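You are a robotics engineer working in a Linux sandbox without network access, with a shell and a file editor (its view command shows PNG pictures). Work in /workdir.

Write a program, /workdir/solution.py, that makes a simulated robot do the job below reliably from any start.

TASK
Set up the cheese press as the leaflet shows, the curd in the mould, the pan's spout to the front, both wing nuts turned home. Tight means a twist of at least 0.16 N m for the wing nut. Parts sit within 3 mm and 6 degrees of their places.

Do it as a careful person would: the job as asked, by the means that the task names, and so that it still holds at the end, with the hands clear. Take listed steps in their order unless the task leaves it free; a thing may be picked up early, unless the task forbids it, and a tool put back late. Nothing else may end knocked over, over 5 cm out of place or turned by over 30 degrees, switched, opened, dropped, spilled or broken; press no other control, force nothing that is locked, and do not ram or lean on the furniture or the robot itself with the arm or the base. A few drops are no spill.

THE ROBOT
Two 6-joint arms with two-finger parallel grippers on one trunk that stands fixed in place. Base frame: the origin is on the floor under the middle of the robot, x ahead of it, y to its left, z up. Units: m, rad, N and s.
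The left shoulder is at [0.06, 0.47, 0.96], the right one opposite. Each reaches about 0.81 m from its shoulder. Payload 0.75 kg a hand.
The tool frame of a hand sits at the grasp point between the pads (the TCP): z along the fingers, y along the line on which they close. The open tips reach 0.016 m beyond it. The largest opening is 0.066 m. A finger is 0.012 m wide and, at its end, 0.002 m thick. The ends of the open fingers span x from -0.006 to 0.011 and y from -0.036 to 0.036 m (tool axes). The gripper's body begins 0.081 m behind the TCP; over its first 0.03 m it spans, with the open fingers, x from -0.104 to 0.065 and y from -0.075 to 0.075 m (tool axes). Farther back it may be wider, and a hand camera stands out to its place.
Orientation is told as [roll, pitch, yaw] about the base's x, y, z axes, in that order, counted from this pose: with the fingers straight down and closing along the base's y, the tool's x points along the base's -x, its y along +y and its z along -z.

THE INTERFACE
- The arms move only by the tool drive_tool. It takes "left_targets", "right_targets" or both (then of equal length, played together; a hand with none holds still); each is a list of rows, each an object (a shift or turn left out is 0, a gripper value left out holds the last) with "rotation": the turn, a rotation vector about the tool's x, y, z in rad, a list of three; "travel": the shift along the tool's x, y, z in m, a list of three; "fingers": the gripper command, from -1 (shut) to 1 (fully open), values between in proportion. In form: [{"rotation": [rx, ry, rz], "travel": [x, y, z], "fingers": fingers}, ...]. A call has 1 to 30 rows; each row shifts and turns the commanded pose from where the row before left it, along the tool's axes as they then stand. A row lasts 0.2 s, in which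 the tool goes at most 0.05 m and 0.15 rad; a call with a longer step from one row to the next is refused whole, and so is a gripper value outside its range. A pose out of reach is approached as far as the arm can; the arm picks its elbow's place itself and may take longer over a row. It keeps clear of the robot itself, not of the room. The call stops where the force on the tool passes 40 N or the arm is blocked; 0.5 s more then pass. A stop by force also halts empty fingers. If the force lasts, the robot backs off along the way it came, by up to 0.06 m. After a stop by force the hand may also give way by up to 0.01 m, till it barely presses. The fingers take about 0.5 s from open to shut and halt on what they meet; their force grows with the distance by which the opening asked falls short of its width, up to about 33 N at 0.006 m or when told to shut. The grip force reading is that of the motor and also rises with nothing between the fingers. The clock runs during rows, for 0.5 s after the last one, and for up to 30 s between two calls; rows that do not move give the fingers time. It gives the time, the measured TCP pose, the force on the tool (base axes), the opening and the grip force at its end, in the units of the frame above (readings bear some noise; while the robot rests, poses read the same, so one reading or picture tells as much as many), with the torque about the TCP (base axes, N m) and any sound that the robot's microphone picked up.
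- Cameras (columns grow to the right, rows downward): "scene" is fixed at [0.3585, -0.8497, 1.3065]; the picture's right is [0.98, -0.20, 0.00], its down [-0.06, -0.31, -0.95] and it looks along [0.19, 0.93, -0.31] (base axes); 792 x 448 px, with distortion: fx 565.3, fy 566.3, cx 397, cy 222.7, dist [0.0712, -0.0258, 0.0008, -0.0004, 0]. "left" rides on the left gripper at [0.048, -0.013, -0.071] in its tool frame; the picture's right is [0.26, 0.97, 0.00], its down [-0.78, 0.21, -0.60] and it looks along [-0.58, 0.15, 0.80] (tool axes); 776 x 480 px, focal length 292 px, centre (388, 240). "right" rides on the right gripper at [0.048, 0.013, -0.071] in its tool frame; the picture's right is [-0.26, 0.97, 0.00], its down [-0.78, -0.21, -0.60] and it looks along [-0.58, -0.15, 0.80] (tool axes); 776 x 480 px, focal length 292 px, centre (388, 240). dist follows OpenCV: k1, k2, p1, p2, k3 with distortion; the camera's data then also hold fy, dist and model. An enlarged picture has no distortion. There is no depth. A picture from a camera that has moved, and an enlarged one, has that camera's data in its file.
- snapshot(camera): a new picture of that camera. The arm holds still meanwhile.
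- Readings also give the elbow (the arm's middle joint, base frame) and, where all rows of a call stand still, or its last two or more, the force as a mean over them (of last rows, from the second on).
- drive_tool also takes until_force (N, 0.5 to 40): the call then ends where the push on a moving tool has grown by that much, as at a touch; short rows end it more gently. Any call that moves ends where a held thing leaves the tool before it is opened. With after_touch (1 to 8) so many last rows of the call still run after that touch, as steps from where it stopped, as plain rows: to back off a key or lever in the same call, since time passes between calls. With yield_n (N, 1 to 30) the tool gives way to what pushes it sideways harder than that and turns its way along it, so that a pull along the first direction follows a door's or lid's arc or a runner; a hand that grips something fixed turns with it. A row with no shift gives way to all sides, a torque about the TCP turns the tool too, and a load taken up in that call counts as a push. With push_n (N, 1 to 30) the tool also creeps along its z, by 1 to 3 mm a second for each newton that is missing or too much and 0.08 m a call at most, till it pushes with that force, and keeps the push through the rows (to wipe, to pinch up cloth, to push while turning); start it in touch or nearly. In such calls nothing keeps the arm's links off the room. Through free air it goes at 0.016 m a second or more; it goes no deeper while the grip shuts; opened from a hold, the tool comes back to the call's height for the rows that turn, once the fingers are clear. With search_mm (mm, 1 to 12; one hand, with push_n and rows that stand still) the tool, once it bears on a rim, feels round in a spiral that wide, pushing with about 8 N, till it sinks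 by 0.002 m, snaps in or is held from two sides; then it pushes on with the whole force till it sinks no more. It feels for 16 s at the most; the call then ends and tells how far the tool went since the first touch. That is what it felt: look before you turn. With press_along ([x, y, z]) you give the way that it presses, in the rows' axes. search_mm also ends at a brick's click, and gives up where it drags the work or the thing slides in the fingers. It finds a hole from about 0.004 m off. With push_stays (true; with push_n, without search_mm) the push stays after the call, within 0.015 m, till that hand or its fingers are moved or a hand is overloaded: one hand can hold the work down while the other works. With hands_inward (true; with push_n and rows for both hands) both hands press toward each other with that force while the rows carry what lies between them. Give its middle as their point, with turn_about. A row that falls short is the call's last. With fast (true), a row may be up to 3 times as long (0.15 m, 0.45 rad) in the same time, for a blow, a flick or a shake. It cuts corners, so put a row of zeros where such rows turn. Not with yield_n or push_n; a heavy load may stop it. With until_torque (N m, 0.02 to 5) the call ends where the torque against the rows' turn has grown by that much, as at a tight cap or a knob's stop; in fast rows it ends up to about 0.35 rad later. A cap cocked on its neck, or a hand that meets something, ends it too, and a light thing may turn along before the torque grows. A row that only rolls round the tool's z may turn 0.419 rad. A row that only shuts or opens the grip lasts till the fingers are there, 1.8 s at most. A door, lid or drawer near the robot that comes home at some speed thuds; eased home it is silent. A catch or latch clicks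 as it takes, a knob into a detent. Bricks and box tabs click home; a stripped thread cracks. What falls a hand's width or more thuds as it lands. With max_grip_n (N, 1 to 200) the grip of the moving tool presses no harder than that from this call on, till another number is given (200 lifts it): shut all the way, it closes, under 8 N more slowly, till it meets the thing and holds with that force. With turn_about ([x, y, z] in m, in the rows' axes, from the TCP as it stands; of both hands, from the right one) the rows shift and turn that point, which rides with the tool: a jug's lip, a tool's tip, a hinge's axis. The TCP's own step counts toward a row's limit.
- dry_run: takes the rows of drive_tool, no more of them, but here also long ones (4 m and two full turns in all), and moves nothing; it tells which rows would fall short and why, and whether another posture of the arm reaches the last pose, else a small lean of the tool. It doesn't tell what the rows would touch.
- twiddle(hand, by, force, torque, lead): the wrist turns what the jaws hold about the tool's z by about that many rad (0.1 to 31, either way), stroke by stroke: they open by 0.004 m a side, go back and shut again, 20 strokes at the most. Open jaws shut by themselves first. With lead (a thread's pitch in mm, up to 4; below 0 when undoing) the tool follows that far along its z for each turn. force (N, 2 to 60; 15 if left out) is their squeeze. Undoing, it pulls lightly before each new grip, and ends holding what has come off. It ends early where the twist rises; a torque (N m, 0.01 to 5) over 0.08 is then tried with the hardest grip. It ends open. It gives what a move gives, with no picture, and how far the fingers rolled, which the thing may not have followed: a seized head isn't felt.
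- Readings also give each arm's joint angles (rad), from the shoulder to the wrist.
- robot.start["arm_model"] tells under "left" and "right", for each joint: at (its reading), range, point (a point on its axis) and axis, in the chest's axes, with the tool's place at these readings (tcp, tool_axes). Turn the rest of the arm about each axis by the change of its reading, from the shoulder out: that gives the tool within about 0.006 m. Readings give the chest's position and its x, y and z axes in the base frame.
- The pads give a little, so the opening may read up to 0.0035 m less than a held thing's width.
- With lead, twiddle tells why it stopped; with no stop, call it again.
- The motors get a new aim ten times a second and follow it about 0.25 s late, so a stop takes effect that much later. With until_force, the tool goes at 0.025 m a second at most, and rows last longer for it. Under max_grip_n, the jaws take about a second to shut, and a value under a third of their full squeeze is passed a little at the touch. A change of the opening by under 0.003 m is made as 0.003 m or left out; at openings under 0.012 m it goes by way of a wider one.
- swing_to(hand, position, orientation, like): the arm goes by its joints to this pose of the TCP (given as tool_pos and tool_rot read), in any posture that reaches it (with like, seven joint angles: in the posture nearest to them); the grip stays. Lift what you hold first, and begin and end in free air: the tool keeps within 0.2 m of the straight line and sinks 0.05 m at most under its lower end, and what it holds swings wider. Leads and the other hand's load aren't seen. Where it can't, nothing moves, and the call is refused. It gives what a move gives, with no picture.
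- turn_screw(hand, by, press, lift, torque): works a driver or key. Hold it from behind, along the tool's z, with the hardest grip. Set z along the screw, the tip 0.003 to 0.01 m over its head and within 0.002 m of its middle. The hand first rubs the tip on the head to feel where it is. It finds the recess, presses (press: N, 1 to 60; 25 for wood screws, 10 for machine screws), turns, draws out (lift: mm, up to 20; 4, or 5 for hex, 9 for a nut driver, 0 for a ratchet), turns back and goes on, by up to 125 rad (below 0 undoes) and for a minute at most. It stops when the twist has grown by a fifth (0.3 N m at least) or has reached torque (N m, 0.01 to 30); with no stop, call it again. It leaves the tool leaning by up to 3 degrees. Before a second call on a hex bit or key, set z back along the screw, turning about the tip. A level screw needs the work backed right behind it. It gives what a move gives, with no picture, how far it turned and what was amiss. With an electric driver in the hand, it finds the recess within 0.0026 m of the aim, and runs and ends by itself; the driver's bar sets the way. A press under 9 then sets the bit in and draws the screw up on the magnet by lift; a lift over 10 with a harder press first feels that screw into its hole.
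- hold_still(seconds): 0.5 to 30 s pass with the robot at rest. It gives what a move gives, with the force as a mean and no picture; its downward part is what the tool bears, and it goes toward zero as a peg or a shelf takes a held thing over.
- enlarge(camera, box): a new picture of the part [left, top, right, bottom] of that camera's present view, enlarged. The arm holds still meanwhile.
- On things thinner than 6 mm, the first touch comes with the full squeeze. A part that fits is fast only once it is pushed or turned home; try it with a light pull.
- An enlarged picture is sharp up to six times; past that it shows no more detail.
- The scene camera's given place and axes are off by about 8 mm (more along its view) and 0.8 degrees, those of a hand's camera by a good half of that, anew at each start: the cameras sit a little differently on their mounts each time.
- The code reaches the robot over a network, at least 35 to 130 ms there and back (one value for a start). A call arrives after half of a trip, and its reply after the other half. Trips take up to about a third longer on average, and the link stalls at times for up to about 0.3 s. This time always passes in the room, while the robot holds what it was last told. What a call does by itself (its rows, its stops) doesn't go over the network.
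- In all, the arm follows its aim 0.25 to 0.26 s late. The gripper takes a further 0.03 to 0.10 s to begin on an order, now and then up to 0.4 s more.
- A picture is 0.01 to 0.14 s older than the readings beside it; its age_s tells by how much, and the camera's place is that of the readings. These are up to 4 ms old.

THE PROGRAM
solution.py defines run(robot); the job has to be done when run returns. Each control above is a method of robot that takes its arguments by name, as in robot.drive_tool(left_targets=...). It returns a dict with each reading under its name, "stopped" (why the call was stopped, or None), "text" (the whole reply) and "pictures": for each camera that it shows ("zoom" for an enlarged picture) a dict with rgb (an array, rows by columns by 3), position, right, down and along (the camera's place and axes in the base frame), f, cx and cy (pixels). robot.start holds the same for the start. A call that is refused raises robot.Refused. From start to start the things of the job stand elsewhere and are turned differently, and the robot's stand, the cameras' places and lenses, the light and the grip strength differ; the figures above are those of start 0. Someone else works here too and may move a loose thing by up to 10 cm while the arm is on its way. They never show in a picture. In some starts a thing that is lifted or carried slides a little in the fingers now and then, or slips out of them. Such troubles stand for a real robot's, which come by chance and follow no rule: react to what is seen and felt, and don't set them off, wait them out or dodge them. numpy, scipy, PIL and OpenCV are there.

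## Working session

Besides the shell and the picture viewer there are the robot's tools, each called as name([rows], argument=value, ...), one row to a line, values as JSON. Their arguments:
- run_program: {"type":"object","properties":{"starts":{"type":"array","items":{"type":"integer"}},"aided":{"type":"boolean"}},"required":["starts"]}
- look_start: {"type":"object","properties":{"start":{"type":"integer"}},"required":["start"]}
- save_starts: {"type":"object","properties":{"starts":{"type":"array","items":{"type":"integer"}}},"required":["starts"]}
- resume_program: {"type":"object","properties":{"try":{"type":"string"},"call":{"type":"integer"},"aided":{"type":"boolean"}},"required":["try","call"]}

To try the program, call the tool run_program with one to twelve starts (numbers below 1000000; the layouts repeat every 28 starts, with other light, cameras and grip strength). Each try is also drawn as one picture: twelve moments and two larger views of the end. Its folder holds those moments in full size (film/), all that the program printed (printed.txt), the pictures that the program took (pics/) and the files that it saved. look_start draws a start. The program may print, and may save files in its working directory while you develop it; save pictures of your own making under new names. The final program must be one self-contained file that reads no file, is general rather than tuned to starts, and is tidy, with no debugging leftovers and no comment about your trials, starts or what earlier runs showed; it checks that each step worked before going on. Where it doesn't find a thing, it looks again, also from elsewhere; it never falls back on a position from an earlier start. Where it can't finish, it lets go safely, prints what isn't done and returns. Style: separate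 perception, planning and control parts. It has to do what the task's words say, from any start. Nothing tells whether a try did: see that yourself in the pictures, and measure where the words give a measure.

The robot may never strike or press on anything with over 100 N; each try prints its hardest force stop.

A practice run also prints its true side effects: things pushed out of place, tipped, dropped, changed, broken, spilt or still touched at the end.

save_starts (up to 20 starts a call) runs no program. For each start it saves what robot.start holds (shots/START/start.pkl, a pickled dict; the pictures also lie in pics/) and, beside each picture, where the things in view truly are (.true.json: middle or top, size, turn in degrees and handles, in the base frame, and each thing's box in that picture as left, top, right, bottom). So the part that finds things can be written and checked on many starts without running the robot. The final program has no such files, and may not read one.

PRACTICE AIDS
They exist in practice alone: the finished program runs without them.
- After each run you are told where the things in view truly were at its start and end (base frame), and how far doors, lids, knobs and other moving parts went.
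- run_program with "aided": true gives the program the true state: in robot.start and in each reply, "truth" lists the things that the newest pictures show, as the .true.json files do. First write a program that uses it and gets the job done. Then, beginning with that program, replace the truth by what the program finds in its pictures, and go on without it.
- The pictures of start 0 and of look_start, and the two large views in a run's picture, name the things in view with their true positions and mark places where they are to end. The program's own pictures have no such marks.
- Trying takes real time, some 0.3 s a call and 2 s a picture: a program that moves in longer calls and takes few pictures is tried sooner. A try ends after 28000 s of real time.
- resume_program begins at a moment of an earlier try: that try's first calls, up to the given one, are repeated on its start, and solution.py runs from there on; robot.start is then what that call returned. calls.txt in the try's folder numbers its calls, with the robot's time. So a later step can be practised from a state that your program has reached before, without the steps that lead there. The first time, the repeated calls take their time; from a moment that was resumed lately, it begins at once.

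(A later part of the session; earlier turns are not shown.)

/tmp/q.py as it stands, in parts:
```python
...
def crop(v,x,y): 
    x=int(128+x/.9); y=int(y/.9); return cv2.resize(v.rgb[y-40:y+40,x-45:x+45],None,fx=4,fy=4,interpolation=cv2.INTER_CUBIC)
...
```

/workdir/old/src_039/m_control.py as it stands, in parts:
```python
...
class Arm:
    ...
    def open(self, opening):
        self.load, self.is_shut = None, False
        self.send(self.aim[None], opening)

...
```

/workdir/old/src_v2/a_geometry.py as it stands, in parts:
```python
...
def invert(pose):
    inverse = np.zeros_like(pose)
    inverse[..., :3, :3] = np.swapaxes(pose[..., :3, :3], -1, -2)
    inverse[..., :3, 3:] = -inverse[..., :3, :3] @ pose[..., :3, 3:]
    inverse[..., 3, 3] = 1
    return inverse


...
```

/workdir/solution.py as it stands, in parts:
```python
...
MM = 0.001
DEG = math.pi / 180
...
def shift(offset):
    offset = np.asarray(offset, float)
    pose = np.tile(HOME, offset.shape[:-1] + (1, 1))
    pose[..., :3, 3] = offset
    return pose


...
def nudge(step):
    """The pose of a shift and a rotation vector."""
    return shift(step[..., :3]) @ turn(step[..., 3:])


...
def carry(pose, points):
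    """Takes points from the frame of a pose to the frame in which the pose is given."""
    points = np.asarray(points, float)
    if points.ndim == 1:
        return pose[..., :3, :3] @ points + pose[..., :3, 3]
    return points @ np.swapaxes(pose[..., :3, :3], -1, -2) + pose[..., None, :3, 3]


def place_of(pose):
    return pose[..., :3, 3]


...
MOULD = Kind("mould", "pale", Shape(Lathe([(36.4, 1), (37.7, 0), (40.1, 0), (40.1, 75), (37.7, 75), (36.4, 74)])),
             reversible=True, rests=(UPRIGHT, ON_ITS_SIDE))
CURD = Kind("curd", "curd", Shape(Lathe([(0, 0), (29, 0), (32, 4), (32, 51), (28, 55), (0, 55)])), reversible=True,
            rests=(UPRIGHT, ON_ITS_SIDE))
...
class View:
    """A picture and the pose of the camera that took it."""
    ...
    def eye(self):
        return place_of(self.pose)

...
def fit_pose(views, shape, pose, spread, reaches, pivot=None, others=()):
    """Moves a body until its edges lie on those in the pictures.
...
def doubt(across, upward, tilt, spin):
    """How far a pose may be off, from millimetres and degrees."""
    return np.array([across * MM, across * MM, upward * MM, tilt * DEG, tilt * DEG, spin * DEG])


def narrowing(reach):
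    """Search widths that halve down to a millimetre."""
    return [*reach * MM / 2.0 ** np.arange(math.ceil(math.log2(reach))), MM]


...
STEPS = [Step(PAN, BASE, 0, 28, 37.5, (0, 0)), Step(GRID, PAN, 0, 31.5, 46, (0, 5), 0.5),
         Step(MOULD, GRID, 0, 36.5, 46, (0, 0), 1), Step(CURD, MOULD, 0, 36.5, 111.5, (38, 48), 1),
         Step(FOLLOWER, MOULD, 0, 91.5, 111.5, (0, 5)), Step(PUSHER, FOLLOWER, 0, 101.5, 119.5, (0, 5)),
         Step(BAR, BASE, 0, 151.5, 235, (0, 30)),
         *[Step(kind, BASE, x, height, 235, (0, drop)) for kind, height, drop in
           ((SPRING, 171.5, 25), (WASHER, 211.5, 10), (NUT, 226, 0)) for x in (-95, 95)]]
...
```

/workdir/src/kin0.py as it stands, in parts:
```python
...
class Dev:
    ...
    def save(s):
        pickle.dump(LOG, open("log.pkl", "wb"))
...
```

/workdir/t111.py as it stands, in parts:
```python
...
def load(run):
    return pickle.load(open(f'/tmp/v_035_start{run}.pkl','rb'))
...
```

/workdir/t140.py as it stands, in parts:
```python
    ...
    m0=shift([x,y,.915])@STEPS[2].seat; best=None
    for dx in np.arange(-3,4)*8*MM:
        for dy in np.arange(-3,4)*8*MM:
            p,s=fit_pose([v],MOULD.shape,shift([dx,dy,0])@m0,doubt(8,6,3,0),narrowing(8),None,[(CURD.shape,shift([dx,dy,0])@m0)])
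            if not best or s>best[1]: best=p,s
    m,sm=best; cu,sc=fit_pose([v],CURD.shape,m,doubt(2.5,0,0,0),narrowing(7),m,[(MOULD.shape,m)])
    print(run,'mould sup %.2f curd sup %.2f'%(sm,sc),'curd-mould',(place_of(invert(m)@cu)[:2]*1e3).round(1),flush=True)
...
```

View /workdir/curds2.png

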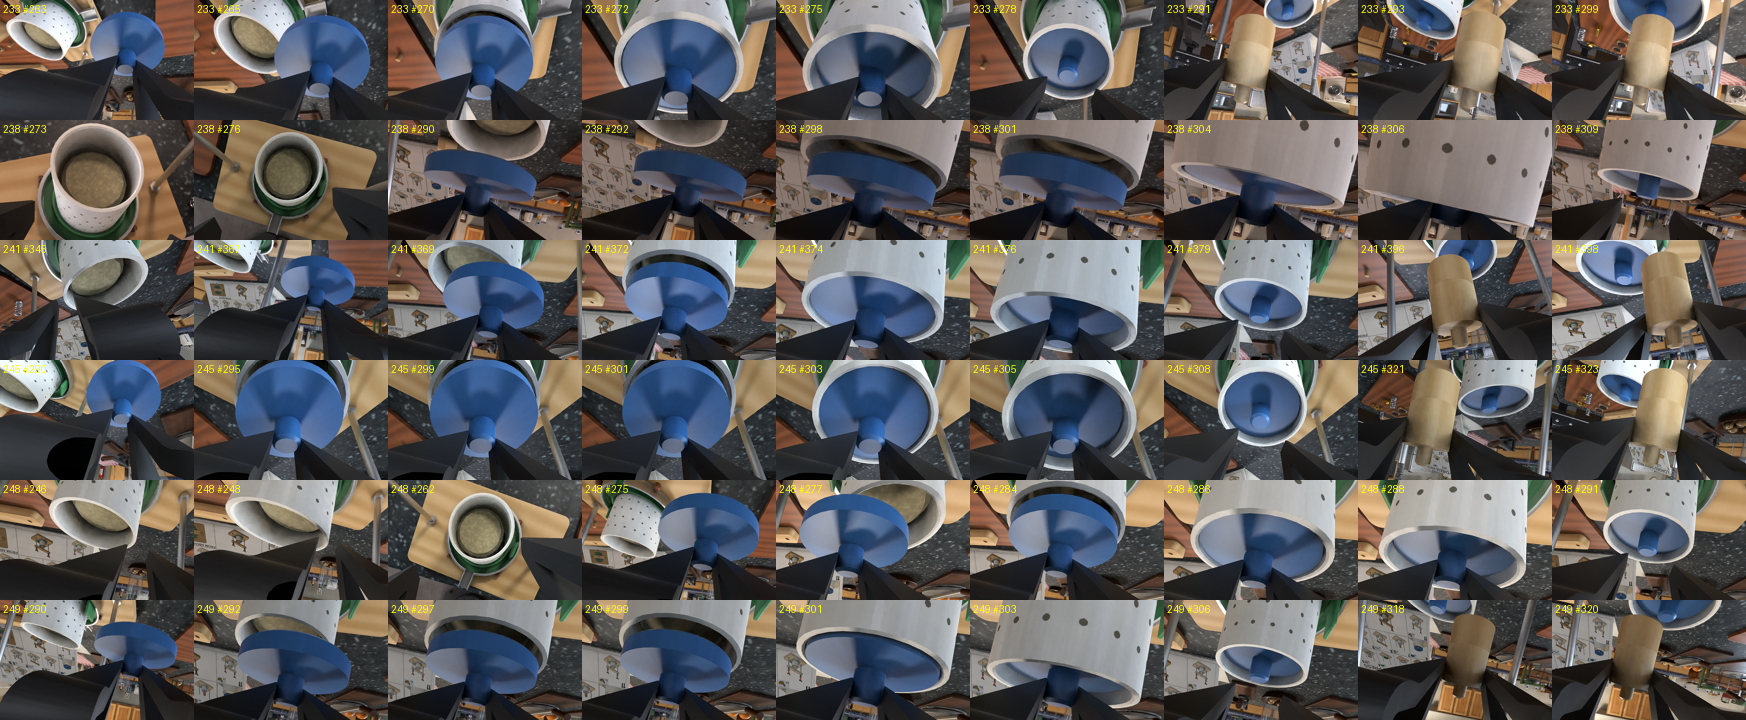

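```bash
cd /workdir && sed -i 's/np.arange(-3,4)\*8\*MM/np.arange(-5,6)*8*MM/g; s/doubt(8,6,3,0),narrowing(8),None,\[(CURD.shape,shift(\[dx,dy,0\])@m0)\])/doubt(8,10,5,0),narrowing(10),None,[(CURD.shape,shift([dx,dy,0])@m0)])/' t140.py && python3 - <<'E'
s=open('/workdir/t140.py').read()
s=s.replace("    m,sm=best;","    for _ in range(4): best=max(best,fit_pose([v],MOULD.shape,best[0],doubt(8,10,5,0),narrowing(8),None,[(CURD.shape,best[0])]),key=lambda b:b[1])\n    m,sm=best;")
open('/workdir/t140.py','w').write(s)
E
timeout 400 python3 t140.py "{'040_start233':(.416,.122,251),'040_start245':(.428,.14,272),'040_start248':(.385,-.021,262),'040_start238':(.461,-.041,276),'040_start249':(.37,-.045,277),'040_start241':(.379,-.032,340),'042_start281':(.375,.031,338),'042_start283':(.369,-.021,406),'042_start284':(.433,-.132,368),'042_start288':(.365,.147,333)}"; cmp solution.py old/final_042.py && echo unchanged; for s in 233 238 241 245 248 249; do echo $s: $(cat runs/040_start$s/printed.txt | cut -c1-110); done; grep -n "open(\|pickle\|np.load\|imread\|imwrite" solution.py
```

```text
040_start233 mould sup 0.26 curd sup 0.13 curd-mould [-4.8  0.8]
040_start245 mould sup 0.30 curd sup 0.18 curd-mould [-5.3 -4.2]
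040_start248 mould sup 0.48 curd sup 0.40 curd-mould [-0.6  3.1]
040_start238 mould sup 0.72 curd sup 0.36 curd-mould [-1.1  1.7]
040_start249 mould sup 0.75 curd sup 0.35 curd-mould [ 0.5 -2.2]
040_start241 mould sup 0.73 curd sup 0.40 curd-mould [ 0.9 -3.3]
042_start281 mould sup 0.75 curd sup 0.41 curd-mould [-0.4 -0.5]
042_start283 mould sup 0.74 curd sup 0.35 curd-mould [-0.3 -0.9]
042_start284 mould sup 0.73 curd sup 0.34 curd-mould [-0.7 -1.2]
042_start288 mould sup 0.64 curd sup 0.34 curd-mould [-0.4 -0.2]
unchanged
233: Mishap: the nut was lost from sight. Mishap: the base was lost from sight. The press is set up and both wing nuts are tight.
238: Mishap: no free way for the left arm. Mishap: the washer keeps sliding in the fingers. The press is set up and both wing nuts are tight.
241: The press is set up and both wing nuts are tight.
245: The press is set up and both wing nuts are tight.
248: The press is set up and both wing nuts are tight.
249: Mishap: the spring does not sit right. Mishap: the spring was lost from sight. The press is set up and both wing nuts are tight.
```

```bash
cd /workdir && cat > t142.py <<'E'
import glob,sys
from PIL import Image,ImageDraw
ims=[]
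for s in (281,283,284,288):
    im=Image.open(f'runs/042_start{s}/film.png').convert('RGB'); w,h=im.size; print(w,h)
    ims.append(im.crop((0,int(h*.6),w,h)).resize((900,int(900*h*.4/w))))
S=Image.new('RGB',(1800,2*ims[0].size[1])); [S.paste(im,(900*(i%2),im.size[1]*(i//2))) for i,im in enumerate(ims)]; S.save('ends2.png')
E
python3 t142.py; grep -n "" src/p_turning.py | grep -i -n "torque\|tight" | cut -c1-170
```

```text
1280 1000
1280 1000
1280 1000
1280 1000
7:7:    SNUG, TIGHT = 0.14, 0.3
55:55:    def stroke(self, most, likely, speed, torque):
56:56:        """Turns the nut clockwise until it resists with a torque; returns how far it went, and how far it should have."""
66:66:            self.swing(point, first - sweep, speed, rest=2, until_torque=torque)
85:85:    def tighten(self):
95:95:            turned, _ = self.stroke((9 if self.by_wings() else 45) * DEG, 5 * DEG, 0.03, self.TIGHT)
108:108:            if self.tighten():
110:110:        raise Trouble("the nut does not get tight")
```

View /workdir/ends2.png

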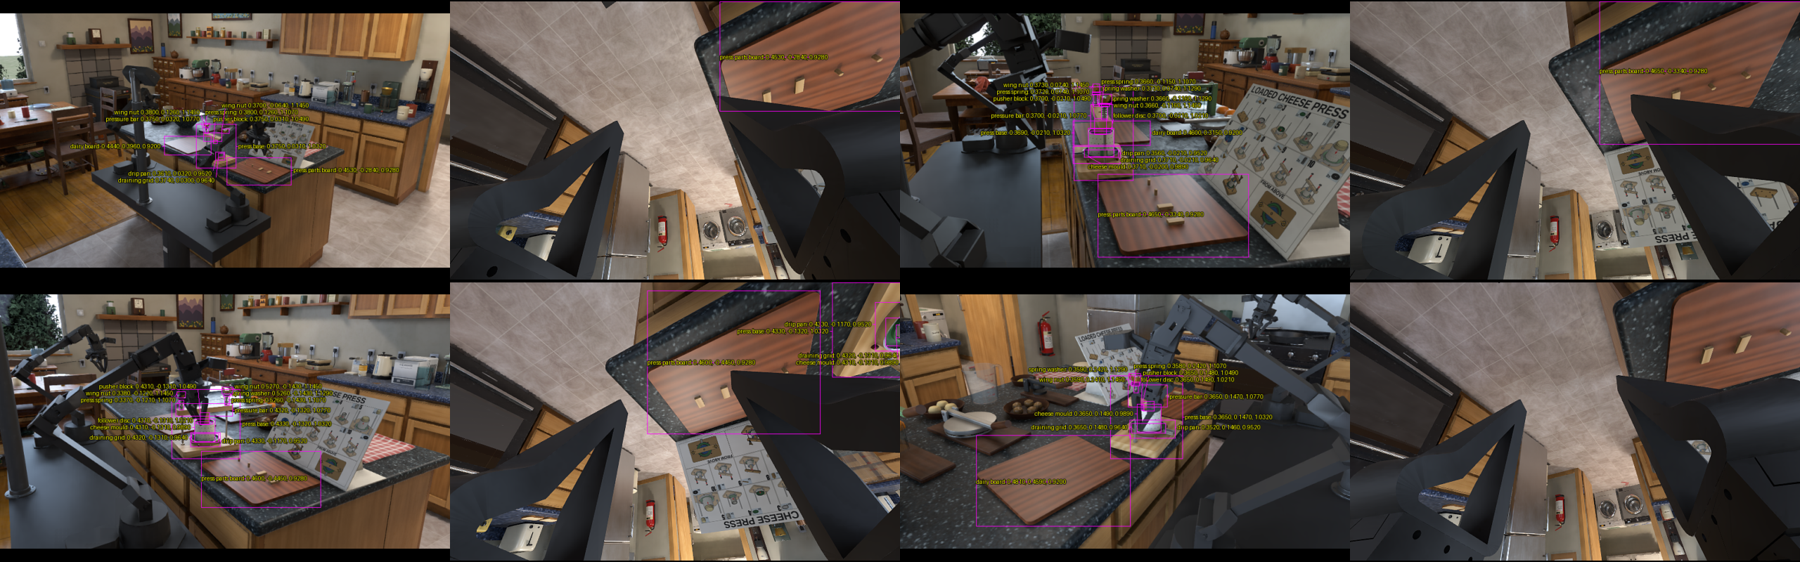

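```bash
cd /workdir && cat > t143.py <<'E'
import glob,json,sys,numpy as np
from multiprocessing import Pool
from PIL import Image
from solution import *
def one(a):
    run,x,y,c=a
    f=glob.glob('runs/%s/pics/%d_*.png'%(run,c))[0]; j=json.load(open(f[:-3]+'json')); j['rgb']=np.array(Image.open(f).convert('RGB'))
    T=np.eye(4); T[:3,:3]=np.array([j['right'],j['down'],j['along']]).T; U,_,V=np.linalg.svd(T[:3,:3]); T[:3,:3]=U@V; T[:3,3]=j['position']; v=View(j,T)
    m0=shift([x,y,.915])@STEPS[2].seat; rng=np.random.default_rng(1); best=(m0,0)
    def fit(p): return fit_pose([v],MOULD.shape,p,doubt(8,10,5,0),narrowing(8),None,[(CURD.shape,p)])
    for k in range(500):
        if k<300: p=shift(v.eye)@nudge(np.r_[rng.normal(0,[8,8,15])*MM,rng.normal(0,5,2)*DEG,0])@shift(-v.eye)@m0
        else: top=shift(carry(best[0],.075*Z)); p=top@nudge(np.r_[rng.normal(0,[2,2,5])*MM,rng.normal(0,5,2)*DEG,0])@invert(top)@best[0]
        best=max(best,fit(p),key=lambda b:b[1])
        if best[1]>.66 and k>60: break
    m,sm=max(best,fit(best[0]),key=lambda b:b[1]); cu,sc=fit_pose([v],CURD.shape,m,doubt(2.5,0,0,0),narrowing(7),m,[(MOULD.shape,m)])
    d=place_of(invert(m)@cu)[:2]*1e3; print(run,'mould sup %.2f curd sup %.2f'%(sm,sc),d.round(1),'%.1f'%norm(d),flush=True)
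with Pool(2) as p: p.map(one,[('040_start233',.416,.122,251),('040_start245',.428,.14,272),('040_start248',.385,-.021,262)],1)
E
timeout 500 python3 t143.py
```

```text
040_start245 mould sup 0.74 curd sup 0.37 [-1.3 -0.1] 1.3
040_start248 mould sup 0.73 curd sup 0.38 [-1.1  2.1] 2.4
040_start233 mould sup 0.68 curd sup 0.34 [-1.7 -1. ] 2.0
```

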